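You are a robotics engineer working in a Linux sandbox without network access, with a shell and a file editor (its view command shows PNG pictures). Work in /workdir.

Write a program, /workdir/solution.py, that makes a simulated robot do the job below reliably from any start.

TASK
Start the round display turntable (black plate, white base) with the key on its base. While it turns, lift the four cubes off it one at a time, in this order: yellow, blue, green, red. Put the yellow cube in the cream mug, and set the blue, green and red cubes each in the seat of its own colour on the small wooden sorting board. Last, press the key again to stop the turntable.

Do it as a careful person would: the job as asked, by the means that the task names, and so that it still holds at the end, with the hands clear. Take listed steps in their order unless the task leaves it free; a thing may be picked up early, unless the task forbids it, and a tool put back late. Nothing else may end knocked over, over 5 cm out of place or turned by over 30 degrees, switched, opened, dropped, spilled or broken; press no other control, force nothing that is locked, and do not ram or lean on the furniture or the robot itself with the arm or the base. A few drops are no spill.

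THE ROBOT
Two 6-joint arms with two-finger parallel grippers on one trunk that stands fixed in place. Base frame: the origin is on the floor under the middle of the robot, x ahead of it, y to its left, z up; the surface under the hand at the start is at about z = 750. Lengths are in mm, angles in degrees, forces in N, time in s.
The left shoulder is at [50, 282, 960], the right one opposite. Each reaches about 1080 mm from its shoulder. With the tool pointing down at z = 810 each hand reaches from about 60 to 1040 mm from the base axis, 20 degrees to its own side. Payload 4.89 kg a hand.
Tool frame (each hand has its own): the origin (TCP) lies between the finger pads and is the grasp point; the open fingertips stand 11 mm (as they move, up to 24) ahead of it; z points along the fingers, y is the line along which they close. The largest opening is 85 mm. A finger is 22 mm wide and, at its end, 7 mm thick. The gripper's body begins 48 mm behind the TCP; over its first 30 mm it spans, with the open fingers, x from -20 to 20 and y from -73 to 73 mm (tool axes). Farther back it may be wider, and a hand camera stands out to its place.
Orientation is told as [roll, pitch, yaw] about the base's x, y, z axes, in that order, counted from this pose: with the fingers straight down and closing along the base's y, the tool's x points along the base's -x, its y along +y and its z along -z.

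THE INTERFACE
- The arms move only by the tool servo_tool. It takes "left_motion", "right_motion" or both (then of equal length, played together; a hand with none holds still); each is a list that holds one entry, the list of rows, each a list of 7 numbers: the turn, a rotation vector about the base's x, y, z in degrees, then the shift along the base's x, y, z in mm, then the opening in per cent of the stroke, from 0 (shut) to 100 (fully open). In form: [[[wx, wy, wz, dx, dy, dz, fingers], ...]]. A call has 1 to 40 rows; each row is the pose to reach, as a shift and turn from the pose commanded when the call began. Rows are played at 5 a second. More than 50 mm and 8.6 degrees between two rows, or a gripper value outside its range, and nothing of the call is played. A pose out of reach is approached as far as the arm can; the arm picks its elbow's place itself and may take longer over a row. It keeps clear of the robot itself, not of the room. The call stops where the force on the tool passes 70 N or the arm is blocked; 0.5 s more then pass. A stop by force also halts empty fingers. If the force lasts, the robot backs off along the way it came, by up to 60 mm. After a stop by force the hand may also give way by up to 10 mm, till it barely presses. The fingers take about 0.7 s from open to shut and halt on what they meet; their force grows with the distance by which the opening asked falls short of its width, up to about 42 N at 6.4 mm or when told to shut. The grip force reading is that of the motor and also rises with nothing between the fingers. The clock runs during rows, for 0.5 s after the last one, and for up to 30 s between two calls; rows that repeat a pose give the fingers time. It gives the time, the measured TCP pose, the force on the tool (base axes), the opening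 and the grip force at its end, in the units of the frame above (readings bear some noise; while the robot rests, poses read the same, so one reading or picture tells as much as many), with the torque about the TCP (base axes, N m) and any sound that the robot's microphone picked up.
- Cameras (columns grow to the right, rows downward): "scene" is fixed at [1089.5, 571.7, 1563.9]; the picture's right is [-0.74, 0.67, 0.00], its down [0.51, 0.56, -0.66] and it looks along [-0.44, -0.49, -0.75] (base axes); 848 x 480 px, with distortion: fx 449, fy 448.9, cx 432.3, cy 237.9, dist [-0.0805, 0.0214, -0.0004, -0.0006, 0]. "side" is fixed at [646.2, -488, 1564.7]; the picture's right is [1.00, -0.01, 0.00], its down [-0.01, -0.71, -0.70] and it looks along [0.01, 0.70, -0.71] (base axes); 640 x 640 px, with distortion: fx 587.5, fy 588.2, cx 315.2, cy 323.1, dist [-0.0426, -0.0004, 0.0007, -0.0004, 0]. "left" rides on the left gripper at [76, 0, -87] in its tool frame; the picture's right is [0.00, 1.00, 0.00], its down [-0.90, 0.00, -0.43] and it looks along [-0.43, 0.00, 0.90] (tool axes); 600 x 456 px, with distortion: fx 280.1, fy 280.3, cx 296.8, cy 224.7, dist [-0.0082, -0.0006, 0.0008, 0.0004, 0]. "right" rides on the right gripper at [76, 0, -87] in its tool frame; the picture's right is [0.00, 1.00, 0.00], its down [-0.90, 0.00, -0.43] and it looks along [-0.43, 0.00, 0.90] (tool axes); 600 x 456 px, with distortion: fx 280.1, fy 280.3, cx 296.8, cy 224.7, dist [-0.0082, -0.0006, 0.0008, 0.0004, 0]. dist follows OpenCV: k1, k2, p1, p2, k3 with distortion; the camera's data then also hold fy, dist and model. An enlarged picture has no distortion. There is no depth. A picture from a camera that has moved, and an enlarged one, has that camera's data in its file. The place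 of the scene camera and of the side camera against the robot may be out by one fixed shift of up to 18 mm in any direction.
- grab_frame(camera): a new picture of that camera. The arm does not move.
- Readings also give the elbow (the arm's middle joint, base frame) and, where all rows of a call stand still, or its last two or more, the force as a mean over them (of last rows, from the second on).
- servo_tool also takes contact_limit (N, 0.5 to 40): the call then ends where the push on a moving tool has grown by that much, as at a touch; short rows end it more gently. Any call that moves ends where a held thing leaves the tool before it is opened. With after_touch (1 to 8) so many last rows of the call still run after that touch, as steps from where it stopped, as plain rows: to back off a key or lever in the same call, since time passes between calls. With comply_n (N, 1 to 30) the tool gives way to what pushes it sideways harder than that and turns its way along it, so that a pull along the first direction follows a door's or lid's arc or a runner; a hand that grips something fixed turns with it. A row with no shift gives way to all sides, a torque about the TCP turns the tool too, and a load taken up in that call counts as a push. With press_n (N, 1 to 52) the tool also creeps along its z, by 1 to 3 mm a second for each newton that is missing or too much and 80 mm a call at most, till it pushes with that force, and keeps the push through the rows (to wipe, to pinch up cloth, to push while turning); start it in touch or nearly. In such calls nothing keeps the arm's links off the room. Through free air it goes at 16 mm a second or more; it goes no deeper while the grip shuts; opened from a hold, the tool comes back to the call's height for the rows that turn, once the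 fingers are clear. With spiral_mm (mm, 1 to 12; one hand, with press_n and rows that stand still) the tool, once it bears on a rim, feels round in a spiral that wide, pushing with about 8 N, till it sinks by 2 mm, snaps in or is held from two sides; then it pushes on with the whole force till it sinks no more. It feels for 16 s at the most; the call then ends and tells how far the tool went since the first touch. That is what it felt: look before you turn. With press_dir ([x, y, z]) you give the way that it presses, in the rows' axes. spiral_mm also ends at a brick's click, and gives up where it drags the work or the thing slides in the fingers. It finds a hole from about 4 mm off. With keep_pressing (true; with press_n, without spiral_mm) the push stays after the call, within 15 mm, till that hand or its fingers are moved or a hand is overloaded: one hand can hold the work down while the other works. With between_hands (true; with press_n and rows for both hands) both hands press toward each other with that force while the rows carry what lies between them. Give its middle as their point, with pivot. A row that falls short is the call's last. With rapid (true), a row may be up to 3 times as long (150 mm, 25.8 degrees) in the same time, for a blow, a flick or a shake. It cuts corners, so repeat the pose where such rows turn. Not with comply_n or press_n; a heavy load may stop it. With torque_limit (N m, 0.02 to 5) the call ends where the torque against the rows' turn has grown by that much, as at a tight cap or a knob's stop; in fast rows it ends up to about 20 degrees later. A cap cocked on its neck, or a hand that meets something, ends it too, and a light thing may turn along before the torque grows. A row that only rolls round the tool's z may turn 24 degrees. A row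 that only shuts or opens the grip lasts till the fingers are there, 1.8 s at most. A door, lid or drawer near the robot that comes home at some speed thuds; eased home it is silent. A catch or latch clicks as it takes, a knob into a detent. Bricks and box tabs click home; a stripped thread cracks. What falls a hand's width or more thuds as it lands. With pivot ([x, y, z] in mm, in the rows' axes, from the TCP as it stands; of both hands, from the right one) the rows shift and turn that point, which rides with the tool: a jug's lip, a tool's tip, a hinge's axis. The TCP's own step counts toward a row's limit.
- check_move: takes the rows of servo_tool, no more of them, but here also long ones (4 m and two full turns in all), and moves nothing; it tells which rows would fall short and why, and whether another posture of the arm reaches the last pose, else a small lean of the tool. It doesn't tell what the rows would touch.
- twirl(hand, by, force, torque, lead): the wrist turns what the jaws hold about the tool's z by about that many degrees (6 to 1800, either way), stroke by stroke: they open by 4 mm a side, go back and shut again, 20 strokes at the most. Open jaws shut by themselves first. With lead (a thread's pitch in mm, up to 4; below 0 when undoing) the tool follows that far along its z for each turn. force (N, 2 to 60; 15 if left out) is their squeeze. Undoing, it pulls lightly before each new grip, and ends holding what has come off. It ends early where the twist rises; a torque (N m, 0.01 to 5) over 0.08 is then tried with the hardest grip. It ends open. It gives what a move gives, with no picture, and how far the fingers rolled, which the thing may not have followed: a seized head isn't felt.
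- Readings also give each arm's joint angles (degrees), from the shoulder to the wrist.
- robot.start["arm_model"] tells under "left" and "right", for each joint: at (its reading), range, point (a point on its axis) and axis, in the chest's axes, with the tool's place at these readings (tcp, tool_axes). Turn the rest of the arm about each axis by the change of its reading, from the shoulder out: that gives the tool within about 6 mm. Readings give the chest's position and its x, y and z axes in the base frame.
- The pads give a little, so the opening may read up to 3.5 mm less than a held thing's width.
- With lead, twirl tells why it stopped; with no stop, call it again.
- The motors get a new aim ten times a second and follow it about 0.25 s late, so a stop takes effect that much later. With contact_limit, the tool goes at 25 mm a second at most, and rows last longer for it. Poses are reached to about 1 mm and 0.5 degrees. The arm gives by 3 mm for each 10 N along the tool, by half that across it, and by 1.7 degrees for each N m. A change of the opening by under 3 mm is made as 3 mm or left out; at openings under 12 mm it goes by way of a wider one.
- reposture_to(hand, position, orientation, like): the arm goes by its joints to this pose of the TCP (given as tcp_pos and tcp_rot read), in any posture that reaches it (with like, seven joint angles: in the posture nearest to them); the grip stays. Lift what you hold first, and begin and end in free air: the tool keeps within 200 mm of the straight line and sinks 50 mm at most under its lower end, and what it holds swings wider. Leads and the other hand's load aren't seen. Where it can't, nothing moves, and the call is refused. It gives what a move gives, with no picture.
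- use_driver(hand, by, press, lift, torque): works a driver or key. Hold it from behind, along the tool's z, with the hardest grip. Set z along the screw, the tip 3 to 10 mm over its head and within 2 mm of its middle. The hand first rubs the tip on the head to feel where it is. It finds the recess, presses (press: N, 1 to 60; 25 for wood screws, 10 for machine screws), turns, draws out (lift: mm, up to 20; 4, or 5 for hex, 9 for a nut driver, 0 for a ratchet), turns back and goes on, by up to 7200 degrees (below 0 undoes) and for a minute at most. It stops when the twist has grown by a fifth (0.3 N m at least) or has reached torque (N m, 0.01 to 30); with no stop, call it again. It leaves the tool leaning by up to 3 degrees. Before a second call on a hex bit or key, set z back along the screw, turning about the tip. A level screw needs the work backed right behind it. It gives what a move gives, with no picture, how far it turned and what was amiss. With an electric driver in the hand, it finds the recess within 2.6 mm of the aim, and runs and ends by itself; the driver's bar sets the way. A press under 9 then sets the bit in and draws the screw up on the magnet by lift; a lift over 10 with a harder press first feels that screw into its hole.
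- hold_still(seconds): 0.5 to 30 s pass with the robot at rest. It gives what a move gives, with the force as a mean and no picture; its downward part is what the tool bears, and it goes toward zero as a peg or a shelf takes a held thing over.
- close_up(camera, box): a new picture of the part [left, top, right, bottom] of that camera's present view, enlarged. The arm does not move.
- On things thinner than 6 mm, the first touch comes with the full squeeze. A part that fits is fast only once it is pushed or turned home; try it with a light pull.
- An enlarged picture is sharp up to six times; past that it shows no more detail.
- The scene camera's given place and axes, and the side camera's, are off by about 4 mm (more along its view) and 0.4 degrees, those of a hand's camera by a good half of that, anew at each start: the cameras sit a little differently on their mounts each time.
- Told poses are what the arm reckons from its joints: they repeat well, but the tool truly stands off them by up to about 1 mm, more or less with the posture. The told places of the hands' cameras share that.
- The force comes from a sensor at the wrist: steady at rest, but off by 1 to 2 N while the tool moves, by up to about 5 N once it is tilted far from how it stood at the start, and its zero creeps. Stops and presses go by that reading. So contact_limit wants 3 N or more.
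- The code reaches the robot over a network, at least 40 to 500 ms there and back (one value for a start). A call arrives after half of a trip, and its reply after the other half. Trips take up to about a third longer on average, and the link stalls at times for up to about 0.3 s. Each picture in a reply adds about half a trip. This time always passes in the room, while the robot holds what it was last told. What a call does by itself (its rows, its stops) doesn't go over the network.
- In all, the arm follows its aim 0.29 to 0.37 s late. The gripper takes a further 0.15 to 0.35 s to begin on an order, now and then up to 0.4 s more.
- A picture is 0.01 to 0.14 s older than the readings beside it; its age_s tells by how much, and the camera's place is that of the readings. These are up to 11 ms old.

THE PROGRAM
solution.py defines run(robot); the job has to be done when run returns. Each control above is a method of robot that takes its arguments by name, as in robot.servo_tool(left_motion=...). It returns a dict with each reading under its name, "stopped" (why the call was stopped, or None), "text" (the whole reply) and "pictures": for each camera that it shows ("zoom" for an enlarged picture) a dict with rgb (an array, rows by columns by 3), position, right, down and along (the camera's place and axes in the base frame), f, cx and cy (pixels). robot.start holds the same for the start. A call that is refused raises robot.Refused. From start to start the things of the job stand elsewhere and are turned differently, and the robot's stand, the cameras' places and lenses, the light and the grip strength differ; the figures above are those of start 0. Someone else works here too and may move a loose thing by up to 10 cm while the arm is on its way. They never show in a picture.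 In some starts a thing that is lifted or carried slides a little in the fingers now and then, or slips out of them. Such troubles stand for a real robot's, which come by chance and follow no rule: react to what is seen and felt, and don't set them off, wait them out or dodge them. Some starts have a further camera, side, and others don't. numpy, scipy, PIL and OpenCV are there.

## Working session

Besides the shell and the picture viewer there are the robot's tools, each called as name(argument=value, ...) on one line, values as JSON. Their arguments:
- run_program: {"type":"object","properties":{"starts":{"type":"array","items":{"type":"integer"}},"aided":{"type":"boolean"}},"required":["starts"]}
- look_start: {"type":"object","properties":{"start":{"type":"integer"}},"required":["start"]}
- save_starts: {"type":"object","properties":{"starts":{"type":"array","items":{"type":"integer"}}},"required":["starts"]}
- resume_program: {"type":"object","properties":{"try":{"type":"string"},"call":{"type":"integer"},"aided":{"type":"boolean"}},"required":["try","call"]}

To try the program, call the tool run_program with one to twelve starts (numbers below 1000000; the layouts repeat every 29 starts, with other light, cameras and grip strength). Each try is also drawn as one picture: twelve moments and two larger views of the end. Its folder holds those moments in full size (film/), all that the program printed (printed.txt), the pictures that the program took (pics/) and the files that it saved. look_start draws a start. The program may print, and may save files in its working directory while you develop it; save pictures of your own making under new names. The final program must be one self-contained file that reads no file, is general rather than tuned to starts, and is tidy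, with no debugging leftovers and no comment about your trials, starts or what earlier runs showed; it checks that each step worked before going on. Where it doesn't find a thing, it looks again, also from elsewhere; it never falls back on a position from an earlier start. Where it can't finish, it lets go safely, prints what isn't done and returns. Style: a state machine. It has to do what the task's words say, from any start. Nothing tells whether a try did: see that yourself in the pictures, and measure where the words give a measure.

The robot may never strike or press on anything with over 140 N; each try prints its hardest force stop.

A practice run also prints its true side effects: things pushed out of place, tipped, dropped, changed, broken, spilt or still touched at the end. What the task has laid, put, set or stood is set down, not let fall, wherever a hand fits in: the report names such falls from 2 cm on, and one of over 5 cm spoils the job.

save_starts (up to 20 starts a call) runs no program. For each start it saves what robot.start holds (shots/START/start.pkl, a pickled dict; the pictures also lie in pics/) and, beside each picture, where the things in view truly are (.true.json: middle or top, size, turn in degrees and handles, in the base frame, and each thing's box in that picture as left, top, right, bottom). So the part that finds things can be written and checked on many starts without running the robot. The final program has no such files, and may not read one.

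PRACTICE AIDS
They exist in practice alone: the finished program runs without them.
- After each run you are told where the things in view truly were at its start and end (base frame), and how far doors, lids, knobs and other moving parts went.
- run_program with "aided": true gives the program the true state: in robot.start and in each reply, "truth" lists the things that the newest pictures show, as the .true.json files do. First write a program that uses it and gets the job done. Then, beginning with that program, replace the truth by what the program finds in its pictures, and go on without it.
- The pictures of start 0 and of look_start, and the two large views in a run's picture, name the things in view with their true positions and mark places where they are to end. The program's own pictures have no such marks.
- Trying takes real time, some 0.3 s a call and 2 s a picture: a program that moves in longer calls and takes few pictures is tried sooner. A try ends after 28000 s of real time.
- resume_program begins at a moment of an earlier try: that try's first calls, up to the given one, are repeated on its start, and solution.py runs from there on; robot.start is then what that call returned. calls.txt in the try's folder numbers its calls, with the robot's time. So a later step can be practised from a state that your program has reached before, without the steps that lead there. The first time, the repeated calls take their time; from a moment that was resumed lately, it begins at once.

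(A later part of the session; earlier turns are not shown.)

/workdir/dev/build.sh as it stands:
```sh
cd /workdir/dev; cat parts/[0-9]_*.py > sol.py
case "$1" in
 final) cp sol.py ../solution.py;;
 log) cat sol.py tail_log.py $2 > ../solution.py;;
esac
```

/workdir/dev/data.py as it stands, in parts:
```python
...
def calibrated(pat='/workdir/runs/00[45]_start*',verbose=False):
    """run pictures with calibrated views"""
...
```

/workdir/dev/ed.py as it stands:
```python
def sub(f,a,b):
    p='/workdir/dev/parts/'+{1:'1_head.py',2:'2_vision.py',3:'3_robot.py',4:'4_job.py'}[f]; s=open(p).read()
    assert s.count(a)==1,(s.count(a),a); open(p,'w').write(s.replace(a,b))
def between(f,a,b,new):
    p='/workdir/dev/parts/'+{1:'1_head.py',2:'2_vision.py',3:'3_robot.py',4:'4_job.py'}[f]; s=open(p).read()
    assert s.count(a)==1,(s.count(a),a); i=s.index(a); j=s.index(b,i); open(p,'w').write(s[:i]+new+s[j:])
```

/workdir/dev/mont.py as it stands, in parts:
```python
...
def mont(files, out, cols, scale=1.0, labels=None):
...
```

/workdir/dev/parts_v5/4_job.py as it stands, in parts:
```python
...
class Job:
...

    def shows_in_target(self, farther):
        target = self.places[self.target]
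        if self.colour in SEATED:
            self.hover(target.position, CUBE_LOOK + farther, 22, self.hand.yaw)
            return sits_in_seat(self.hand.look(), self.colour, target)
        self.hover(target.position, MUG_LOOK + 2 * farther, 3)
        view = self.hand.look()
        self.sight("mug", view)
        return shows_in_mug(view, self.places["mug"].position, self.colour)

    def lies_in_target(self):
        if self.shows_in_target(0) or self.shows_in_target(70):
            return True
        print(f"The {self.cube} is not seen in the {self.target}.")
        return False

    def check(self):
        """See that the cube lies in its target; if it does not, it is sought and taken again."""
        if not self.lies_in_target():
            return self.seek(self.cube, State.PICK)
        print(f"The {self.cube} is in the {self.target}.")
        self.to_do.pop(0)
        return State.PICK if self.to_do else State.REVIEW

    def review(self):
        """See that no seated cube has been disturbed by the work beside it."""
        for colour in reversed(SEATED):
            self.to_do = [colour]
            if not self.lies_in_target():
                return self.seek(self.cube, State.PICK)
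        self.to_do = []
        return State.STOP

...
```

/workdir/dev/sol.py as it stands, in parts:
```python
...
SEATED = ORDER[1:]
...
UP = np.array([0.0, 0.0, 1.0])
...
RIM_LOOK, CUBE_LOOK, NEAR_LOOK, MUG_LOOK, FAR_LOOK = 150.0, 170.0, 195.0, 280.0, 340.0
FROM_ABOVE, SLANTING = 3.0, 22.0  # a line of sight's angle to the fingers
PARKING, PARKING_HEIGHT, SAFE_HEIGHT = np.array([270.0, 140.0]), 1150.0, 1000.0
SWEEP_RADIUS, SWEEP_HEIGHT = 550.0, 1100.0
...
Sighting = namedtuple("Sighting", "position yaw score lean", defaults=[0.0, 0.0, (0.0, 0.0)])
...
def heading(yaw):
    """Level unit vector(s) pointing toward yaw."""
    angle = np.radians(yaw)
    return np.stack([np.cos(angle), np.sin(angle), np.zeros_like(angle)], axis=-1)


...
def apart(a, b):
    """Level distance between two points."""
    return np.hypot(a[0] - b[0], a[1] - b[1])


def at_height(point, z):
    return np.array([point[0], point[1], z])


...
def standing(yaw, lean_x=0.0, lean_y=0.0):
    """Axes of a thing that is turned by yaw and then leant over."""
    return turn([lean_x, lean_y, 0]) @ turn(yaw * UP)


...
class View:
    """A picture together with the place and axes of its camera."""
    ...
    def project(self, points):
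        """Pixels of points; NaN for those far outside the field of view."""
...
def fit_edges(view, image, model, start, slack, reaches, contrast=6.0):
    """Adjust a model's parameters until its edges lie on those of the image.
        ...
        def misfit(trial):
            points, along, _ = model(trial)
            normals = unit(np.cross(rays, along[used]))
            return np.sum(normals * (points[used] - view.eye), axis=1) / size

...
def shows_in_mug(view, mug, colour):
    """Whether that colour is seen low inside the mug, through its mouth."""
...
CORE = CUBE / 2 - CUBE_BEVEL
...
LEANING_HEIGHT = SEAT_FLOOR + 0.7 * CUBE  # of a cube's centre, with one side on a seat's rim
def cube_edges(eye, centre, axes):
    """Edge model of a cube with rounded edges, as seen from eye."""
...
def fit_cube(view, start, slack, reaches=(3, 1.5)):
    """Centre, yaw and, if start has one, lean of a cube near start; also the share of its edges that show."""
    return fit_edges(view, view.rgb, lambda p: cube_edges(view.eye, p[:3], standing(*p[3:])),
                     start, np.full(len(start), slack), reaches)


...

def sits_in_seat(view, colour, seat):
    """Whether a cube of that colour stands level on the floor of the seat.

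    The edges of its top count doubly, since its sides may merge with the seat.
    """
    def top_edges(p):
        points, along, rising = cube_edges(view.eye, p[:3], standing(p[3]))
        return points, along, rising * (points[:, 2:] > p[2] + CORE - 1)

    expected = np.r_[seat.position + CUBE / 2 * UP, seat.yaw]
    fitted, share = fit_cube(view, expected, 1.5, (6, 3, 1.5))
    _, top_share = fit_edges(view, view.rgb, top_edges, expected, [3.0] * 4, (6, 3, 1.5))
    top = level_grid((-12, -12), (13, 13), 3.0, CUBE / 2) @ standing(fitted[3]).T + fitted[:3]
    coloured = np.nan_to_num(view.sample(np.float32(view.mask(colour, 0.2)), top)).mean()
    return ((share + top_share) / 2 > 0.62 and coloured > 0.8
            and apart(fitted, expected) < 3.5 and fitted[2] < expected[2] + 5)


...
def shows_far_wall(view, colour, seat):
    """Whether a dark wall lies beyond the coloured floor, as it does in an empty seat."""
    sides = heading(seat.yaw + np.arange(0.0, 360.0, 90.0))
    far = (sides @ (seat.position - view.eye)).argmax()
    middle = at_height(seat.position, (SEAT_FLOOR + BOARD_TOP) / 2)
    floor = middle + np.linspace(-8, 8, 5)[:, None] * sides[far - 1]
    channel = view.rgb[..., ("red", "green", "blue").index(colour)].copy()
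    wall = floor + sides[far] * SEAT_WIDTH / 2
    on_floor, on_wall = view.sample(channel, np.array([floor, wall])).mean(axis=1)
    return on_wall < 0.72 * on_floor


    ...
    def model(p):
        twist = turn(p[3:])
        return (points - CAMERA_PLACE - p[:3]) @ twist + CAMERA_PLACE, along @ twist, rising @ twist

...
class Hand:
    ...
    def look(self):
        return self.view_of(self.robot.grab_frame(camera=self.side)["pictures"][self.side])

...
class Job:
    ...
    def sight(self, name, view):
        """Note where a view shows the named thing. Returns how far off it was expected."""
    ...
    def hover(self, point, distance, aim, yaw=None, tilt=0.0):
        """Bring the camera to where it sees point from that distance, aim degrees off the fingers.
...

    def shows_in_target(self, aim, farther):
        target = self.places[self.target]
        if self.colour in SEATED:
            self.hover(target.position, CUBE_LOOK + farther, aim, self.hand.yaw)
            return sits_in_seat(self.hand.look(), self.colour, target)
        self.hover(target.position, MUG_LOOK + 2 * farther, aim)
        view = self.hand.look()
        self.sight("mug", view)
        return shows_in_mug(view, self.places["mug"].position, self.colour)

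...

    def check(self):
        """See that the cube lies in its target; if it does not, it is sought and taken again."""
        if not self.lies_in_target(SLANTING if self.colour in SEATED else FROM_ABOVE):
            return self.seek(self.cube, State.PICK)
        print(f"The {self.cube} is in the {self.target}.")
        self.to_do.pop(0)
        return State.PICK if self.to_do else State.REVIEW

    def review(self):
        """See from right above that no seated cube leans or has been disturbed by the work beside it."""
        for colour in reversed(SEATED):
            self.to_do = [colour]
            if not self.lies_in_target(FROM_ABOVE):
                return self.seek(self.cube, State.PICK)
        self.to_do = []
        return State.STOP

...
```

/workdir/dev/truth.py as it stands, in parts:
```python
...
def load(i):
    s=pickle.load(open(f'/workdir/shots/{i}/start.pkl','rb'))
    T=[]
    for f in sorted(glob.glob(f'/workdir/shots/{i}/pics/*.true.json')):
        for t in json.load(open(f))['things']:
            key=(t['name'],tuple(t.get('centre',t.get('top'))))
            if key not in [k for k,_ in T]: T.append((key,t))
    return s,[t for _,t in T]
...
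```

```bash
cd /workdir/dev; cat > t_vert.py <<'E'
from sol import *; from data import *; from mont import mont
import pickle,os,sys
np.set_printoptions(suppress=True)
L=[]
for e in calibrated('/workdir/runs/027_*'):
    tag,_,col=e['tag'].partition(':')
    if tag!='review': continue
    t=next(t for t in e['now']+e['T'] if t['name'].startswith(col+' seat')); top=np.array(t['top'])
    c=min((x for x in e['now'] if x['name']=='cube'),key=lambda x:apart(x['centre'],top))
    L.append(dict(file=e['file'][23:],pic=e['pic'],eye=e['view'].eye,axes=e['view'].axes,seat=Sighting(top,t['yaw']),good=c['centre'][2]<772.5,col=col))
pickle.dump(L,open('/tmp/vert.pkl','wb')); ims=[]
for e in sorted(L,key=lambda e:e['good']):
    v=View(e['pic'],e['eye'],e['axes']); ex=np.r_[e['seat'].position+15*UP,e['seat'].yaw]
    def top_edges(p):
        pts,al,ri=cube_edges(v.eye,p[:3],standing(p[3])); return pts,al,ri*(pts[:,2:]>p[2]+CORE-1)
    f,s=fit_cube(v,ex,1.5,(6,3,1.5)); g,t=fit_edges(v,v.rgb,top_edges,ex,[3]*4,(6,3,1.5))
    print(e['file'][:13],e['good'],int(v.eye[2]),(f-ex)[:3].round(1),round(s,2),(g-ex)[:3].round(1),round(t,2))
    c=v.project(ex[:3]).astype(int); ims.append(cv2.resize(np.uint8(v.rgb[max(c[1]-50,0):c[1]+50,c[0]-50:c[0]+50,::-1]),(200,200),interpolation=cv2.INTER_CUBIC))
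mont(ims[:6]+ims[-6:],'/tmp/m.png',6,1)
E
python t_vert.py
```

```text
3001/pics/102 False 919 [0.4 0.1 1.9] 0.62 [0.4 0.3 2.9] 0.62
3001/pics/104 False 919 [1.  0.6 4.2] 0.53 [0.6 0.7 6.1] 0.62
3001/pics/107 False 989 [ 1.5 -0.2  1.3] 0.62 [1.4 0.1 3.4] 0.75
3001/pics/109 False 919 [-2.7  0.5 -0.3] 0.66 [-2.7  0.5 -0.3] 0.66
3008/pics/102 False 925 [-1.9  0.4  2.3] 0.47 [-1.6  1.1  8. ] 0.47
3008/pics/104 False 995 [-2.3 -0.2  1.5] 0.53 [-2.7  1.5 12. ] 0.59
3008/pics/168 False 975 [-2.4 -0.8  1.9] 0.66 [-2.3 -0.7  3.2] 0.69
3014/pics/102 False 920 [-0.2 -2.4  2.2] 0.66 [-0.3 -2.4  2.6] 0.62
3014/pics/104 False 920 [0.4 0.7 0.4] 0.59 [0.4 0.7 0.6] 0.59
3014/pics/107 False 990 [ 0.4  1.3 -1.5] 0.62 [ 0.5  1.4 -2.5] 0.66
3014/pics/130 False 944 [-0.7 -1.5  5.1] 0.43 [-0.6 -1.6  4.8] 0.69
3014/pics/132 False 1013 [-4.3  2.1  1.5] 0.52 [-0.6 -1.   7.4] 0.72
3014/pics/159 False 969 [ 1.3 -2.2  0.3] 0.5 [-0.8 -1.7 13.5] 0.53
3014/pics/162 False 1040 [-4.7  0.2  2.5] 0.69 [-2.8  2.2  2.1] 0.5
3008/pics/139 True 948 [-1.9  2.1  4.7] 0.57 [-0.9  1.6  1.2] 0.75
3008/pics/141 True 1018 [-1.4  2.6  4.8] 0.68 [ 1.   1.3 -6. ] 0.75
3008/pics/164 True 975 [-1.3  0.4  1.3] 0.94 [-1.3  0.4  1.6] 0.94
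3008/pics/166 True 975 [-0.3 -1.6  0.1] 1.0 [-0.3 -1.6  0.1] 1.0
3014/pics/155 True 970 [-1.8  1.   1.8] 1.0 [-1.8  1.   1.9] 1.0
3014/pics/157 True 970 [-2.3 -1.1 -1.3] 0.75 [-2.2 -0.9 -4.1] 0.84
3014/pics/184 True 920 [-1.9 -1.2 -2.8] 0.82 [-0.9 -0.3 -3.2] 0.97
3014/pics/186 True 919 [-2.1 -0.   1.9] 0.54 [-3.1 -0.3  5.4] 0.75
3014/pics/188 True 988 [-2.9 -0.  -0.7] 0.55 [-1.6 -1.3 -0.8] 0.91
3014/pics/190 True 919 [-1.5 -0.7  1.2] 0.48 [-2.   0.4  5.5] 0.75
```

View /tmp/m.png

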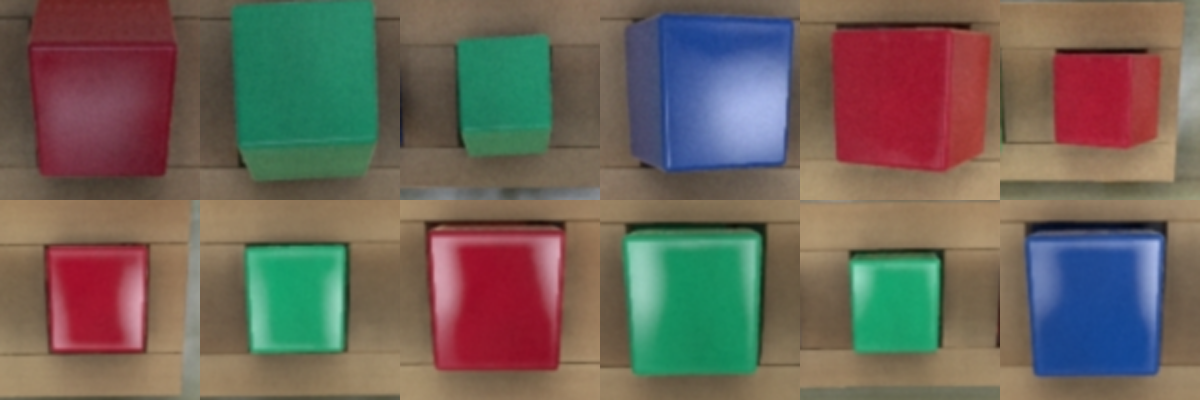

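```bash
cd /workdir/dev; python - <<'E'
from ed import *
between(4,'    def shows_in_target(','    def check(self)','''    def shows_in_target(self, farther):
        target = self.places[self.target]
        if self.colour in SEATED:
            self.hover(target.position, CUBE_LOOK + farther, 22, self.hand.yaw)
            return sits_in_seat(self.hand.look(), self.colour, target)
        self.hover(target.position, MUG_LOOK + 2 * farther, 3)
        view = self.hand.look()
        self.sight("mug", view)
        return shows_in_mug(view, self.places["mug"].position, self.colour)

    def lies_in_target(self):
        if self.shows_in_target(0) or self.shows_in_target(70):
            return True
        print(f"The {self.cube} is not seen in the {self.target}.")
        return False

''')
sub(4,'lies_in_target(SLANTING if self.colour in SEATED else FROM_ABOVE)','lies_in_target()')
sub(4,'lies_in_target(FROM_ABOVE)','lies_in_target()')
sub(4,'''See from right above that no seated cube leans or has been''','''See that no seated cube has been''')
sub(1,'''FROM_ABOVE, SLANTING = 3.0, 22.0  # a line of sight's angle to the fingers
''','')
E
sh build.sh; cat > t_lean3.py <<'E'
from sol import *; from data import *
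import pickle,os
np.set_printoptions(suppress=True)
if not os.path.exists('/tmp/slant.pkl'):
    L=[]
    for pat in ('021_start2012','026_start4022','024_*','023_*','016_start2','014_start14'):
        for e in calibrated('/workdir/runs/'+pat):
            tag,_,col=e['tag'].partition(':')
            if tag not in('pick','check','review') or col not in SEATED: continue
            t=next(t for t in e['now']+e['T'] if t['name'].startswith(col+' seat')); top=np.array(t['top'])
            for c in e['now']:
                if c['name']=='cube' and 773.5<c['centre'][2]<778 and apart(c['centre'],top)<6:
                    px=e['view'].project(top)
                    if 200<px[0]<400 and 120<px[1]<300: L.append(dict(file=e['file'][14:],col=col,pic=e['pic'],eye=e['view'].eye,axes=e['view'].axes,seat=Sighting(top,t['yaw']),good=False))
    L+=[e for e in pickle.load(open('/tmp/seated.pkl','rb')) if e['own'] and e['good'] and '_start2/' not in e['file']]
    pickle.dump(L,open('/tmp/slant.pkl','wb'))
R=[]
for e in pickle.load(open('/tmp/slant.pkl','rb')):
    v=View(e['pic'],e['eye'],e['axes']); ex=np.r_[e['seat'].position+15*UP,e['seat'].yaw]
    f,s=fit_cube(v,ex,1.5,(6,3,1.5))
    # the cube that leans to face the camera
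    way=min(heading(ex[3]+np.arange(0,360,90.)),key=lambda d:d@(ex[:3]-v.eye))
    g,t=fit_cube(v,np.r_[ex[:2]+way[:2],775.5,ex[3],22*np.cross(UP,way)[:2]],[1.5,1.5,0.3,1.5,0.1,0.1],(6,3,1.5))
    R.append((e['good'],bool(sits_in_seat(v,e['col'],e['seat'])),s,t,e['file']))
for r in R:
    if not r[0] and r[1]: print('leaning, accepted',round(r[2],2),round(r[3],2),r[4])
print('leaning',sum(not r[0] for r in R))
G=np.array([(r[2],r[3],r[3]-r[2]) for r in R if r[0]]); print(np.percentile(G,[0,50,95,99,100],axis=0).round(2))
E
python t_lean3.py
```

```text
leaning, accepted 0.5 1.0 021_start2012/pics/083_left.png
leaning, accepted 0.57 1.0 021_start2012/pics/112_left.png
leaning, accepted 0.55 0.97 026_start4022/pics/168_left.png
leaning, accepted 0.66 0.69 024_start3008/pics/186_left.png
leaning, accepted 0.73 1.0 023_start3001/pics/072_left.png
leaning 21
[[ 0.48  0.3  -0.51]
 [ 0.8   0.53 -0.27]
 [ 0.98  0.62 -0.11]
 [ 1.    0.69  0.02]
 [ 1.    0.75  0.09]]
```

```bash
cd /workdir/dev; python - <<'E'
from ed import *
sub(2,'''def sits_in_seat(''','''def leans_toward_camera(view, seat):
    """Whether a cube leans on the seat's near rim, which from the camera looks much like standing."""
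    near = max(heading(seat.yaw + np.arange(0.0, 360.0, 90.0)), key=lambda side: side @ (view.eye - seat.position))
    start = [*at_height(seat.position + near, LEANING_HEIGHT), seat.yaw, *(22 * np.cross(UP, near)[:2])]
    return fit_cube(view, start, [1.5, 1.5, 0.5, 1.5, 0.1, 0.1], (6, 3, 1.5))[1] > 0.87


def sits_in_seat('''.replace('''    near = max(heading(seat.yaw + np.arange(0.0, 360.0, 90.0)), key=lambda side: side @ (view.eye - seat.position))
''','''    sides = heading(seat.yaw + np.arange(0.0, 360.0, 90.0))
    near = sides[(sides @ (view.eye - seat.position)).argmax()]
'''))
sub(2,'''    return ((share + top_share) / 2 > 0.62 and coloured > 0.8
            and apart(fitted, expected) < 3.5 and fitted[2] < expected[2] + 5)''','''    return ((share + top_share) / 2 > 0.62 and coloured > 0.8 and apart(fitted, expected) < 3.5
            and fitted[2] < expected[2] + 5 and not leans_toward_camera(view, seat))''')
E
sh build.sh; awk 'length>110{print FILENAME": "FNR": "length}' parts/*.py; python - <<'E'
from sol import *; from data import *; import pickle
from collections import Counter
L=pickle.load(open('/tmp/slant.pkl','rb'))+[e for e in pickle.load(open('/tmp/seated.pkl','rb')) if not e['good']]
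for e in calibrated('/workdir/runs/020_*'):
    tag,_,col=e['tag'].partition(':')
    if tag in('check','review') and col in SEATED:
        t=next(t for t in e['T'] if t['name'].startswith(col+' seat'))
        L.append(dict(file=e['file'][14:],col=col,pic=e['pic'],eye=e['view'].eye,axes=e['view'].axes,seat=Sighting(np.array(t['top']),t['yaw']),good=True))
C=Counter()
for e in L:
    r=bool(sits_in_seat(View(e['pic'],e['eye'],e['axes']),e['col'],e['seat'])); C[e['good'],r]+=1
    if r!=e['good']: print(e['file'],e['good'])
print(C)
E
sh build.sh final; cp -r parts parts_v6; python -m py_compile ../solution.py && wc -l ../solution.py; grep -n -i -E 'pickle|open\(|truth|debug|trial|start [0-9]' ../solution.py
```

```text
024_start3008/pics/186_left.png False
013_start32/pics/107_right.png True
Counter({(True, True): 238, (False, False): 90, (False, True): 1, (True, False): 1})
1420 ../solution.py
236:        def misfit(trial):
237:            points, along, _ = model(trial)
```

```bash
cd /workdir/dev; python - <<'E'
from sol import *; import pickle
np.set_printoptions(suppress=True)
F=[]
for e in pickle.load(open('/tmp/slant.pkl','rb')):
    if not e['good']: continue
    v=View(e['pic'],e['eye'],e['axes']); seat=e['seat']; ex=np.r_[seat.position+15*UP,seat.yaw]
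    sides = heading(seat.yaw + np.arange(0.0, 360.0, 90.0)); near = sides[(sides @ (v.eye - seat.position)).argmax()]
    fs=fit_cube(v,[*at_height(seat.position + near, LEANING_HEIGHT), seat.yaw, *(22 * np.cross(UP, near)[:2])],[1.5, 1.5, 0.5, 1.5, 0.1, 0.1], (6, 3, 1.5))[1]; F.append(fs)
    if '013_start32/pics/107' in e['file']:
        f,s=fit_cube(v,ex,1.5,(6,3,1.5)); print((f-ex).round(1),s,'facing',fs)
print(np.sort(F)[-6:].round(2))
E
```

```text
[ 1.  -0.7 -0.7 -0.6] 0.9642857142857143 facing 0.90625
[0.72 0.75 0.75 0.75 0.78 0.91]
```

```bash
cd /workdir/dev; python - <<'E'
from ed import *
between(2,'def leans_toward_camera(','    sides = heading','''def leaning_share(view, seat):
    """How well a cube on the seat's near rim fits; leaning toward the camera, it looks nearly upright."""
''')
sub(2,'(6, 3, 1.5))[1] > 0.87','(6, 3, 1.5))[1]')
sub(2,'not leans_toward_camera(view, seat))','leaning_share(view, seat) < max(0.85, share + 0.15))')
sub(2,'''        def misfit(trial):
            points, along, _ = model(trial)''','''        def misfit(values):
            points, along, _ = model(values)''')
E
sh build.sh final; awk 'length>110{print FILENAME": "FNR": "length}' parts/*.py; python - <<'E'
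from sol import *; import pickle
from collections import Counter
C=Counter()
for e in pickle.load(open('/tmp/slant.pkl','rb'))+[e for e in pickle.load(open('/tmp/seated.pkl','rb')) if not e['good']]:
    C[e['good'],bool(sits_in_seat(View(e['pic'],e['eye'],e['axes']),e['col'],e['seat']))]+=1
print(C)
import random; r=random.Random(77); s=[r.randrange(200,34000)*29+k for k in (0,1,2,3,4,6,7,9,11,12,14,16)]; print(s)
E
rm -rf parts_v6; cp -r parts parts_v6; cmp sol.py ../solution.py && md5sum ../solution.py
```

```text
Counter({(True, True): 167, (False, False): 90, (False, True): 1})
[486098, 625183, 380801, 462843, 372828, 224466, 561360, 910899, 457776, 282269, 957246, 10427]
40a23f34a1fb2bd897e435528235ecd5  ../solution.py
```

run_program(starts=[486098,625183,380801,462843,372828,224466,561360,910899,457776,282269,957246,10427])

```text
start 486098: the program ran to its end; ended at 215 s after 105 calls; force stops 0; side effects: none; picture: runs/028_start486098/film.png
truly, at the start (base frame, mm): turntable key middle [767.0, 196.0, 772.0], slid to -0.0 (shut 0.0, open 2.0); cube middle [835.0, 128.0, 892.0], turned -135.0 degrees; cocoa mug top [992.0, 248.0, 757.0], turned -145.0 degrees; cube middle [835.0, 128.0, 862.0], turned -135.0 degrees; blue seat of the sorting board top [612.0, -52.0, 756.0], turned -135.0 degrees; cube middle [835.0, 128.0, 832.0], turned -135.0 degrees; green seat of the sorting board top [651.0, -13.0, 756.0], turned -135.0 degrees; cube middle [835.0, 128.0, 802.0], turned -135.0 degrees; red seat of the sorting board top [690.0, 26.0, 756.0], turned -135.0 degrees; sorting board middle [651.0, -13.0, 758.0], turned -135.0 degrees
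truly, at the end (base frame, mm): turntable key middle [767.0, 196.0, 772.0], slid to -0.0 (shut 0.0, open 2.0); cube middle [992.0, 240.0, 772.0], turned 170.0 degrees; cube middle [613.0, -52.0, 771.0], turned -45.0 degrees; blue seat of the sorting board top [612.0, -52.0, 756.0], turned -135.0 degrees; cube middle [651.0, -13.0, 771.0], turned 45.0 degrees; green seat of the sorting board top [651.0, -13.0, 756.0], turned -135.0 degrees; cube middle [690.0, 26.0, 771.0], turned 46.0 degrees; red seat of the sorting board top [690.0, 26.0, 756.0], turned -135.0 degrees
truly, parts that move: turntable key slides from 0 (shut) to 2 (open) mm: -0 at the start, -0 to -0 on the way, -0 at the end; turntable plate turns from 0 (shut) to 360 (open) degrees: -0 at the start, -0 to 3952 on the way, 3952 at the end; read key slides from 0 (shut) to 2 (open) mm: -0 at the start, -0 to -0 on the way, -0 at the end
The yellow cube is in the mug.
The blue cube is in the blue seat.
The green cube is in the green seat.
The red cube is in the red seat.
The job is done.

start 625183: the program ran to its end; ended at 220 s after 105 calls; force stops 0; side effects: none; picture: runs/028_start625183/film.png
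truly, at the start (base frame, mm): turntable key middle [781.0, 209.0, 772.0], slid to -0.0 (shut 0.0, open 2.0); cube middle [849.0, 142.0, 892.0], turned -135.0 degrees; cube middle [849.0, 142.0, 862.0], turned -135.0 degrees; blue seat of the sorting board top [626.0, -39.0, 756.0], turned -135.0 degrees; cube middle [849.0, 142.0, 832.0], turned -135.0 degrees; green seat of the sorting board top [665.0, 0.0, 756.0], turned -135.0 degrees; cube middle [849.0, 142.0, 802.0], turned -135.0 degrees; red seat of the sorting board top [704.0, 39.0, 756.0], turned -135.0 degrees; sorting board middle [665.0, 0.0, 758.0], turned -135.0 degrees
truly, at the end (base frame, mm): turntable key middle [781.0, 209.0, 772.0], slid to -0.0 (shut 0.0, open 2.0); cube middle [1025.0, 319.0, 772.0], turned 171.0 degrees; cocoa mug top [1027.0, 330.0, 757.0], turned -80.0 degrees; cube middle [626.0, -39.0, 771.0], turned -45.0 degrees; blue seat of the sorting board top [626.0, -39.0, 756.0], turned -135.0 degrees; cube middle [664.0, 1.0, 771.0], turned 45.0 degrees; green seat of the sorting board top [665.0, 0.0, 756.0], turned -135.0 degrees; cube middle [703.0, 40.0, 771.0], turned 135.0 degrees; red seat of the sorting board top [704.0, 39.0, 756.0], turned -135.0 degrees
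truly, parts that move: turntable key slides from 0 (shut) to 2 (open) mm: -0 at the start, -0 to -0 on the way, -0 at the end; turntable plate turns from 0 (shut) to 360 (open) degrees: 0 at the start, 0 to 4065.3 on the way, 4065.3 at the end; read key slides from 0 (shut) to 2 (open) mm: -0 at the start, -0 to -0 on the way, -0 at the end
The yellow cube is in the mug.
The blue cube is in the blue seat.
The green cube is in the green seat.
The red cube is in the red seat.
The job is done.

start 380801: the program ran to its end; ended at 215 s after 105 calls; force stops 0; side effects: none; picture: runs/028_start380801/film.png
truly, at the start (base frame, mm): turntable key middle [622.0, 156.0, 772.0], slid to -0.0 (shut 0.0, open 2.0); cube middle [690.0, 88.0, 892.0], turned -135.0 degrees; cocoa mug top [959.0, 78.0, 757.0], turned -125.0 degrees; cube middle [690.0, 88.0, 862.0], turned -135.0 degrees; blue seat of the sorting board top [467.0, -93.0, 756.0], turned -135.0 degrees; cube middle [690.0, 88.0, 832.0], turned -135.0 degrees; green seat of the sorting board top [506.0, -54.0, 756.0], turned -135.0 degrees; cube middle [690.0, 88.0, 802.0], turned -135.0 degrees; red seat of the sorting board top [545.0, -15.0, 756.0], turned -135.0 degrees; sorting board middle [506.0, -54.0, 758.0], turned -135.0 degrees; turntable plate middle [690.0, 88.0, 784.0], turned to 0.0 degrees (shut 0.0, open 360.0); display turntable middle [679.0, 99.0, 765.0], turned -135.0 degrees
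truly, at the end (base frame, mm): turntable key middle [622.0, 156.0, 772.0], slid to -0.0 (shut 0.0, open 2.0); cube middle [962.0, 73.0, 772.0], turned 162.0 degrees; cocoa mug top [959.0, 78.0, 757.0], turned -125.0 degrees; cube middle [468.0, -92.0, 771.0], turned -45.0 degrees; blue seat of the sorting board top [467.0, -93.0, 756.0], turned -135.0 degrees; cube middle [506.0, -53.0, 771.0], turned 45.0 degrees; green seat of the sorting board top [506.0, -54.0, 756.0], turned -135.0 degrees; cube middle [545.0, -15.0, 771.0], turned 45.0 degrees; red seat of the sorting board top [545.0, -15.0, 756.0], turned -135.0 degrees
truly, parts that move: turntable key slides from 0 (shut) to 2 (open) mm: -0 at the start, -0 to -0 on the way, -0 at the end; turntable plate turns from 0 (shut) to 360 (open) degrees: 0 at the start, 0 to 3973.6 on the way, 3973.6 at the end; read key slides from 0 (shut) to 2 (open) mm: -0 at the start, -0 to -0 on the way, -0 at the end
The yellow cube is in the mug.
The blue cube is in the blue seat.
The green cube is in the green seat.
The red cube is in the red seat.
The job is done.

start 462843: the program ran to its end; ended at 221 s after 105 calls; force stops 0; side effects: none; picture: runs/028_start462843/film.png
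truly, at the start (base frame, mm): turntable key middle [551.0, -21.0, 772.0], slid to -0.0 (shut 0.0, open 2.0); cube middle [619.0, -88.0, 892.0], turned -135.0 degrees; cocoa mug top [812.0, -67.0, 757.0], turned 118.0 degrees; cube middle [619.0, -88.0, 862.0], turned -135.0 degrees; blue seat of the sorting board top [396.0, -269.0, 756.0], turned -135.0 degrees; cube middle [619.0, -88.0, 832.0], turned -135.0 degrees; green seat of the sorting board top [435.0, -230.0, 756.0], turned -135.0 degrees; cube middle [619.0, -88.0, 802.0], turned -135.0 degrees; red seat of the sorting board top [474.0, -191.0, 756.0], turned -135.0 degrees; bauble middle [974.0, -413.0, 1032.0], turned -105.0 degrees; bauble middle [1029.0, -405.0, 1188.0], turned -112.0 degrees; barrel plug middle [730.0, -331.0, 755.0], turned 63.0 degrees; ferrite bead middle [785.0, -353.0, 756.0], turned 65.0 degrees; turntable plate middle [619.0, -88.0, 784.0], turned to 0.0 degrees (shut 0.0, open 360.0); wooden reindeer middle [938.0, -663.0, 936.0], turned -135.0 degrees; bauble middle [1051.0, -329.0, 1110.0], turned -137.0 degrees
truly, at the end (base frame, mm): turntable key middle [551.0, -21.0, 772.0], slid to -0.0 (shut 0.0, open 2.0); cube middle [812.0, -68.0, 772.0], turned -157.0 degrees; cube middle [396.0, -269.0, 771.0], turned 45.0 degrees; blue seat of the sorting board top [396.0, -269.0, 756.0], turned -135.0 degrees; cube middle [434.0, -230.0, 771.0], turned 135.0 degrees; green seat of the sorting board top [435.0, -230.0, 756.0], turned -135.0 degrees; cube middle [474.0, -191.0, 771.0], turned -135.0 degrees; red seat of the sorting board top [474.0, -191.0, 756.0], turned -135.0 degrees
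truly, parts that move: turntable key slides from 0 (shut) to 2 (open) mm: -0 at the start, -0 to -0 on the way, -0 at the end; turntable plate turns from 0 (shut) to 360 (open) degrees: 0 at the start, 0 to 4131.5 on the way, 4131.5 at the end; read key slides from 0 (shut) to 2 (open) mm: -0 at the start, -0 to -0 on the way, -0 at the end
The yellow cube is in the mug.
The blue cube is in the blue seat.
The green cube is in the green seat.
The red cube is in the red seat.
The job is done.

start 372828: the program ran to its end; ended at 253 s after 116 calls; force stops 0; side effects: none; picture: runs/028_start372828/film.png
truly, at the start (base frame, mm): turntable key middle [728.0, -21.0, 772.0], slid to -0.0 (shut 0.0, open 2.0); cube middle [795.0, -88.0, 892.0], turned -135.0 degrees; cocoa mug top [1021.0, -18.0, 757.0], turned 107.0 degrees; cube middle [795.0, -88.0, 862.0], turned -135.0 degrees; blue seat of the sorting board top [573.0, -269.0, 756.0], turned -135.0 degrees; cube middle [795.0, -88.0, 832.0], turned -135.0 degrees; green seat of the sorting board top [612.0, -230.0, 756.0], turned -135.0 degrees; cube middle [795.0, -88.0, 802.0], turned -135.0 degrees; red seat of the sorting board top [651.0, -191.0, 756.0], turned -135.0 degrees; bauble middle [974.0, -483.0, 1032.0], turned -105.0 degrees; barrel plug middle [730.0, -402.0, 755.0], turned 63.0 degrees; sorting board middle [612.0, -230.0, 758.0], turned -135.0 degrees; ferrite bead middle [785.0, -423.0, 756.0], turned 65.0 degrees; bauble middle [1029.0, -476.0, 1188.0], turned -112.0 degrees; bauble middle [1051.0, -400.0, 1110.0], turned -137.0 degrees; bauble middle [1062.0, -359.0, 1032.0], turned -146.0 degrees
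truly, at the end (base frame, mm): turntable key middle [728.0, -21.0, 772.0], slid to -0.0 (shut 0.0, open 2.0); cube middle [1032.0, -20.0, 772.0], turned -65.0 degrees; cocoa mug top [1021.0, -19.0, 757.0], turned 107.0 degrees; cube middle [572.0, -269.0, 771.0], turned -135.0 degrees; blue seat of the sorting board top [573.0, -269.0, 756.0], turned -135.0 degrees; cube middle [611.0, -230.0, 771.0], turned 45.0 degrees; green seat of the sorting board top [612.0, -230.0, 756.0], turned -135.0 degrees; cube middle [650.0, -192.0, 771.0], turned 135.0 degrees; red seat of the sorting board top [651.0, -191.0, 756.0], turned -135.0 degrees
truly, parts that move: turntable key slides from 0 (shut) to 2 (open) mm: -0 at the start, -0 to -0 on the way, -0 at the end; turntable plate turns from 0 (shut) to 360 (open) degrees: -0 at the start, -0 to 4834.3 on the way, 4834.3 at the end; read key slides from 0 (shut) to 2 (open) mm: -0 at the start, -0 to -0 on the way, -0 at the end
The yellow cube is in the mug.
The blue cube is in the blue seat.
The green cube is in the green seat.
The red cube is in the red seat.
The job is done.

start 224466: the program ran to its end; ended at 214 s after 105 calls; force stops 0; side effects: none; picture: runs/028_start224466/film.png
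truly, at the start (base frame, mm): turntable key middle [583.0, -130.0, 772.0], slid to -0.0 (shut 0.0, open 2.0); cube middle [651.0, -198.0, 892.0], turned -135.0 degrees; cocoa mug top [846.0, -254.0, 757.0], turned -27.0 degrees; cube middle [651.0, -198.0, 862.0], turned -135.0 degrees; blue seat of the sorting board top [428.0, -378.0, 756.0], turned -135.0 degrees; cube middle [651.0, -198.0, 832.0], turned -135.0 degrees; green seat of the sorting board top [467.0, -339.0, 756.0], turned -135.0 degrees; cube middle [651.0, -198.0, 802.0], turned -135.0 degrees; red seat of the sorting board top [506.0, -300.0, 756.0], turned -135.0 degrees; sorting board middle [467.0, -339.0, 758.0], turned -135.0 degrees; turntable plate middle [651.0, -198.0, 784.0], turned to 0.0 degrees (shut 0.0, open 360.0)
truly, at the end (base frame, mm): turntable key middle [583.0, -130.0, 772.0], slid to -0.0 (shut 0.0, open 2.0); cube middle [846.0, -254.0, 772.0], turned -172.0 degrees; cocoa mug top [846.0, -254.0, 757.0], turned -27.0 degrees; cube middle [428.0, -378.0, 771.0], turned 45.0 degrees; blue seat of the sorting board top [428.0, -378.0, 756.0], turned -135.0 degrees; cube middle [467.0, -340.0, 771.0], turned 135.0 degrees; green seat of the sorting board top [467.0, -339.0, 756.0], turned -135.0 degrees; cube middle [506.0, -301.0, 771.0], turned 135.0 degrees; red seat of the sorting board top [506.0, -300.0, 756.0], turned -135.0 degrees
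truly, parts that move: turntable key slides from 0 (shut) to 2 (open) mm: -0 at the start, -0 to -0 on the way, -0 at the end; turntable plate turns from 0 (shut) to 360 (open) degrees: 0 at the start, 0 to 4000 on the way, 4000 at the end; read key slides from 0 (shut) to 2 (open) mm: -0 at the start, -0 to -0 on the way, -0 at the end
The yellow cube is in the mug.
The blue cube is in the blue seat.
The green cube is in the green seat.
The red cube is in the red seat.
The job is done.

start 561360: the program ran to its end; ended at 223 s after 106 calls; force stops 0; side effects: none; picture: runs/028_start561360/film.png
truly, at the start (base frame, mm): turntable key middle [757.0, 21.0, 772.0], slid to -0.0 (shut 0.0, open 2.0); cube middle [825.0, -47.0, 892.0], turned -135.0 degrees; cocoa mug top [966.0, 163.0, 757.0], turned 69.0 degrees; cube middle [825.0, -47.0, 862.0], turned -135.0 degrees; blue seat of the sorting board top [602.0, -228.0, 756.0], turned -135.0 degrees; cube middle [825.0, -47.0, 832.0], turned -135.0 degrees; green seat of the sorting board top [641.0, -189.0, 756.0], turned -135.0 degrees; cube middle [825.0, -47.0, 802.0], turned -135.0 degrees; red seat of the sorting board top [680.0, -150.0, 756.0], turned -135.0 degrees; sorting board middle [641.0, -189.0, 758.0], turned -135.0 degrees; turntable plate middle [825.0, -47.0, 784.0], turned to -0.0 degrees (shut 0.0, open 360.0)
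truly, at the end (base frame, mm): turntable key middle [757.0, 21.0, 772.0], slid to -0.0 (shut 0.0, open 2.0); cube middle [973.0, 161.0, 772.0], turned 73.0 degrees; cocoa mug top [966.0, 163.0, 757.0], turned 69.0 degrees; cube middle [603.0, -228.0, 771.0], turned -135.0 degrees; blue seat of the sorting board top [602.0, -228.0, 756.0], turned -135.0 degrees; cube middle [641.0, -189.0, 771.0], turned -45.0 degrees; green seat of the sorting board top [641.0, -189.0, 756.0], turned -135.0 degrees; cube middle [680.0, -150.0, 771.0], turned 45.0 degrees; red seat of the sorting board top [680.0, -150.0, 756.0], turned -135.0 degrees; turntable plate middle [825.0, -47.0, 784.0], turned to 4336.5 degrees (shut 0.0, open 360.0); display turntable middle [814.0, -36.0, 765.0], turned -135.0 degrees; mug middle [972.0, 179.0, 797.0], turned 69.0 degrees; sorting board middle [641.0, -189.0, 758.0], turned -135.0 degrees; barrel plug middle [765.0, -366.0, 755.0], turned 63.0 degrees; ferrite bead middle [820.0, -388.0, 756.0], turned 65.0 degrees; bauble middle [1097.0, -324.0, 1032.0], turned -146.0 degrees
truly, parts that move: turntable key slides from 0 (shut) to 2 (open) mm: -0 at the start, -0 to -0 on the way, -0 at the end; turntable plate turns from 0 (shut) to 360 (open) degrees: -0 at the start, -0 to 4336.5 on the way, 4336.5 at the end; read key slides from 0 (shut) to 2 (open) mm: -0 at the start, -0 to -0 on the way, -0 at the end
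The yellow cube is in the mug.
The blue cube is in the blue seat.
The green cube is in the green seat.
The red cube is in the red seat.
The job is done.

start 910899: the program ran to its end; ended at 210 s after 105 calls; force stops 0; side effects: none; picture: runs/028_start910899/film.png
truly, at the start (base frame, mm): turntable key middle [743.0, 31.0, 772.0], slid to -0.0 (shut 0.0, open 2.0); cube middle [811.0, -37.0, 892.0], turned -135.0 degrees; cocoa mug top [991.0, 14.0, 757.0], turned -1.0 degrees; cube middle [811.0, -37.0, 862.0], turned -135.0 degrees; blue seat of the sorting board top [588.0, -218.0, 756.0], turned -135.0 degrees; cube middle [811.0, -37.0, 832.0], turned -135.0 degrees; green seat of the sorting board top [627.0, -179.0, 756.0], turned -135.0 degrees; cube middle [811.0, -37.0, 802.0], turned -135.0 degrees; red seat of the sorting board top [666.0, -140.0, 756.0], turned -135.0 degrees; sorting board middle [627.0, -179.0, 758.0], turned -135.0 degrees
truly, at the end (base frame, mm): turntable key middle [743.0, 31.0, 772.0], slid to -0.0 (shut 0.0, open 2.0); cube middle [999.0, 18.0, 772.0], turned 115.0 degrees; cocoa mug top [991.0, 14.0, 757.0], turned -1.0 degrees; cube middle [588.0, -218.0, 771.0], turned -45.0 degrees; blue seat of the sorting board top [588.0, -218.0, 756.0], turned -135.0 degrees; cube middle [627.0, -179.0, 771.0], turned 45.0 degrees; green seat of the sorting board top [627.0, -179.0, 756.0], turned -135.0 degrees; cube middle [666.0, -141.0, 771.0], turned 45.0 degrees; red seat of the sorting board top [666.0, -140.0, 756.0], turned -135.0 degrees
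truly, parts that move: turntable key slides from 0 (shut) to 2 (open) mm: -0 at the start, -0 to -0 on the way, -0 at the end; turntable plate turns from 0 (shut) to 360 (open) degrees: 0 at the start, 0 to 3901.6 on the way, 3901.6 at the end; read key slides from 0 (shut) to 2 (open) mm: -0 at the start, -0 to -0 on the way, -0 at the end
The yellow cube is in the mug.
The blue cube is in the blue seat.
The green cube is in the green seat.
The red cube is in the red seat.
The job is done.

start 457776: the program ran to its end; ended at 207 s after 105 calls; force stops 0; side effects: none; picture: runs/028_start457776/film.png
truly, at the start (base frame, mm): turntable key middle [815.0, 173.0, 772.0], slid to -0.0 (shut 0.0, open 2.0); cube middle [883.0, 105.0, 892.0], turned -135.0 degrees; cocoa mug top [1013.0, 194.0, 757.0], turned 29.0 degrees; cube middle [883.0, 105.0, 862.0], turned -135.0 degrees; blue seat of the sorting board top [660.0, -75.0, 756.0], turned -135.0 degrees; cube middle [883.0, 105.0, 832.0], turned -135.0 degrees; green seat of the sorting board top [699.0, -36.0, 756.0], turned -135.0 degrees; cube middle [883.0, 105.0, 802.0], turned -135.0 degrees; red seat of the sorting board top [738.0, 3.0, 756.0], turned -135.0 degrees; sorting board middle [699.0, -36.0, 758.0], turned -135.0 degrees; barrel plug middle [730.0, -402.0, 755.0], turned 63.0 degrees
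truly, at the end (base frame, mm): turntable key middle [815.0, 173.0, 772.0], slid to -0.0 (shut 0.0, open 2.0); cube middle [1020.0, 202.0, 772.0], turned 150.0 degrees; cube middle [660.0, -74.0, 771.0], turned -45.0 degrees; blue seat of the sorting board top [660.0, -75.0, 756.0], turned -135.0 degrees; cube middle [699.0, -36.0, 771.0], turned -45.0 degrees; green seat of the sorting board top [699.0, -36.0, 756.0], turned -135.0 degrees; cube middle [738.0, 3.0, 771.0], turned -45.0 degrees; red seat of the sorting board top [738.0, 3.0, 756.0], turned -135.0 degrees; turntable plate middle [883.0, 105.0, 784.0], turned to 3866.4 degrees (shut 0.0, open 360.0); display turntable middle [872.0, 117.0, 765.0], turned -135.0 degrees; mug middle [1029.0, 203.0, 797.0], turned 29.0 degrees; sorting board middle [699.0, -36.0, 758.0], turned -135.0 degrees
truly, parts that move: turntable key slides from 0 (shut) to 2 (open) mm: -0 at the start, -0 to -0 on the way, -0 at the end; turntable plate turns from 0 (shut) to 360 (open) degrees: 0 at the start, 0 to 3866.4 on the way, 3866.4 at the end; read key slides from 0 (shut) to 2 (open) mm: -0 at the start, -0 to -0 on the way, -0 at the end
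The yellow cube is in the mug.
The blue cube is in the blue seat.
The green cube is in the green seat.
The red cube is in the red seat.
The job is done.

start 282269: the program ran to its end; ended at 204 s after 105 calls; force stops 0; side effects: none; picture: runs/028_start282269/film.png
truly, at the start (base frame, mm): turntable key middle [542.0, -30.0, 772.0], slid to -0.0 (shut 0.0, open 2.0); cube middle [610.0, -97.0, 892.0], turned -135.0 degrees; cocoa mug top [837.0, -153.0, 757.0], turned 168.0 degrees; cube middle [610.0, -97.0, 862.0], turned -135.0 degrees; blue seat of the sorting board top [387.0, -278.0, 756.0], turned -135.0 degrees; cube middle [610.0, -97.0, 832.0], turned -135.0 degrees; green seat of the sorting board top [426.0, -239.0, 756.0], turned -135.0 degrees; cube middle [610.0, -97.0, 802.0], turned -135.0 degrees; red seat of the sorting board top [465.0, -200.0, 756.0], turned -135.0 degrees; turntable plate middle [610.0, -97.0, 784.0], turned to 0.0 degrees (shut 0.0, open 360.0); display turntable middle [598.0, -86.0, 765.0], turned -135.0 degrees; sorting board middle [426.0, -239.0, 758.0], turned -135.0 degrees
truly, at the end (base frame, mm): turntable key middle [542.0, -30.0, 772.0], slid to -0.0 (shut 0.0, open 2.0); cube middle [844.0, -155.0, 772.0], turned 88.0 degrees; cocoa mug top [837.0, -153.0, 757.0], turned 168.0 degrees; cube middle [387.0, -278.0, 771.0], turned -45.0 degrees; blue seat of the sorting board top [387.0, -278.0, 756.0], turned -135.0 degrees; cube middle [426.0, -239.0, 771.0], turned -45.0 degrees; green seat of the sorting board top [426.0, -239.0, 756.0], turned -135.0 degrees; cube middle [465.0, -201.0, 771.0], turned -45.0 degrees; red seat of the sorting board top [465.0, -200.0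, 756.0], turned -135.0 degrees
truly, parts that move: turntable key slides from 0 (shut) to 2 (open) mm: -0 at the start, -0 to -0 on the way, -0 at the end; turntable plate turns from 0 (shut) to 360 (open) degrees: 0 at the start, 0 to 3780.1 on the way, 3780.1 at the end; read key slides from 0 (shut) to 2 (open) mm: -0 at the start, -0 to -0 on the way, -0 at the end
The yellow cube is in the mug.
The blue cube is in the blue seat.
The green cube is in the green seat.
The red cube is in the red seat.
The job is done.

start 957246: the program ran to its end; ended at 216 s after 105 calls; force stops 0; side effects: none; picture: runs/028_start957246/film.png
truly, at the start (base frame, mm): turntable key middle [588.0, 190.0, 772.0], slid to -0.0 (shut 0.0, open 2.0); cube middle [655.0, 122.0, 892.0], turned -135.0 degrees; cocoa mug top [937.0, 149.0, 757.0], turned -86.0 degrees; cube middle [655.0, 122.0, 862.0], turned -135.0 degrees; blue seat of the sorting board top [433.0, -58.0, 756.0], turned -135.0 degrees; cube middle [655.0, 122.0, 832.0], turned -135.0 degrees; green seat of the sorting board top [472.0, -19.0, 756.0], turned -135.0 degrees; cube middle [655.0, 122.0, 802.0], turned -135.0 degrees; red seat of the sorting board top [511.0, 20.0, 756.0], turned -135.0 degrees; turntable plate middle [655.0, 122.0, 784.0], turned to -0.0 degrees (shut 0.0, open 360.0); sorting board middle [472.0, -19.0, 758.0], turned -135.0 degrees; display turntable middle [644.0, 134.0, 765.0], turned -135.0 degrees
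truly, at the end (base frame, mm): turntable key middle [588.0, 190.0, 772.0], slid to -0.0 (shut 0.0, open 2.0); cube middle [941.0, 147.0, 772.0], turned 163.0 degrees; cocoa mug top [937.0, 149.0, 757.0], turned -86.0 degrees; cube middle [433.0, -58.0, 771.0], turned -45.0 degrees; blue seat of the sorting board top [433.0, -58.0, 756.0], turned -135.0 degrees; cube middle [472.0, -20.0, 771.0], turned 45.0 degrees; green seat of the sorting board top [472.0, -19.0, 756.0], turned -135.0 degrees; cube middle [511.0, 20.0, 771.0], turned 135.0 degrees; red seat of the sorting board top [511.0, 20.0, 756.0], turned -135.0 degrees
truly, parts that move: turntable key slides from 0 (shut) to 2 (open) mm: -0 at the start, -0 to -0 on the way, -0 at the end; turntable plate turns from 0 (shut) to 360 (open) degrees: -0 at the start, -0 to 4078.3 on the way, 4078.3 at the end; read key slides from 0 (shut) to 2 (open) mm: -0 at the start, -0 to -0 on the way, -0 at the end
The yellow cube is in the mug.
The blue cube is in the blue seat.
The green cube is in the green seat.
The red cube is in the red seat.
The job is done.

start 10427: the program ran to its end; ended at 264 s after 106 calls; force stops 0; side effects: none; picture: runs/028_start10427/film.png
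truly, at the start (base frame, mm): turntable key middle [771.0, -64.0, 772.0], slid to -0.0 (shut 0.0, open 2.0); cube middle [839.0, -132.0, 892.0], turned -135.0 degrees; cocoa mug top [990.0, 133.0, 757.0], turned -159.0 degrees; cube middle [839.0, -132.0, 862.0], turned -135.0 degrees; blue seat of the sorting board top [617.0, -313.0, 756.0], turned -135.0 degrees; cube middle [839.0, -132.0, 832.0], turned -135.0 degrees; green seat of the sorting board top [655.0, -274.0, 756.0], turned -135.0 degrees; cube middle [839.0, -132.0, 802.0], turned -135.0 degrees; red seat of the sorting board top [694.0, -235.0, 756.0], turned -135.0 degrees; barrel plug middle [730.0, -402.0, 755.0], turned 63.0 degrees; ferrite bead middle [785.0, -423.0, 756.0], turned 65.0 degrees; sorting board middle [655.0, -274.0, 758.0], turned -135.0 degrees; bauble middle [1029.0, -476.0, 1188.0], turned -112.0 degrees
truly, at the end (base frame, mm): turntable key middle [771.0, -64.0, 772.0], slid to -0.0 (shut 0.0, open 2.0); cube middle [998.0, 129.0, 772.0], turned 163.0 degrees; cocoa mug top [990.0, 133.0, 757.0], turned -159.0 degrees; cube middle [617.0, -313.0, 771.0], turned -45.0 degrees; blue seat of the sorting board top [617.0, -313.0, 756.0], turned -135.0 degrees; cube middle [655.0, -274.0, 771.0], turned 135.0 degrees; green seat of the sorting board top [656.0, -274.0, 756.0], turned -135.0 degrees; cube middle [694.0, -235.0, 771.0], turned -45.0 degrees; red seat of the sorting board top [694.0, -235.0, 756.0], turned -135.0 degrees
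truly, parts that move: turntable key slides from 0 (shut) to 2 (open) mm: -0 at the start, -0 to -0 on the way, -0 at the end; turntable plate turns from 0 (shut) to 360 (open) degrees: -0 at the start, -0 to 5042.1 on the way, 5042.1 at the end; read key slides from 0 (shut) to 2 (open) mm: -0 at the start, -0 to -0 on the way, -0 at the end
The yellow cube is in the mug.
The blue cube is in the blue seat.
The green cube is in the green seat.
The red cube is in the red seat.
The job is done.
```

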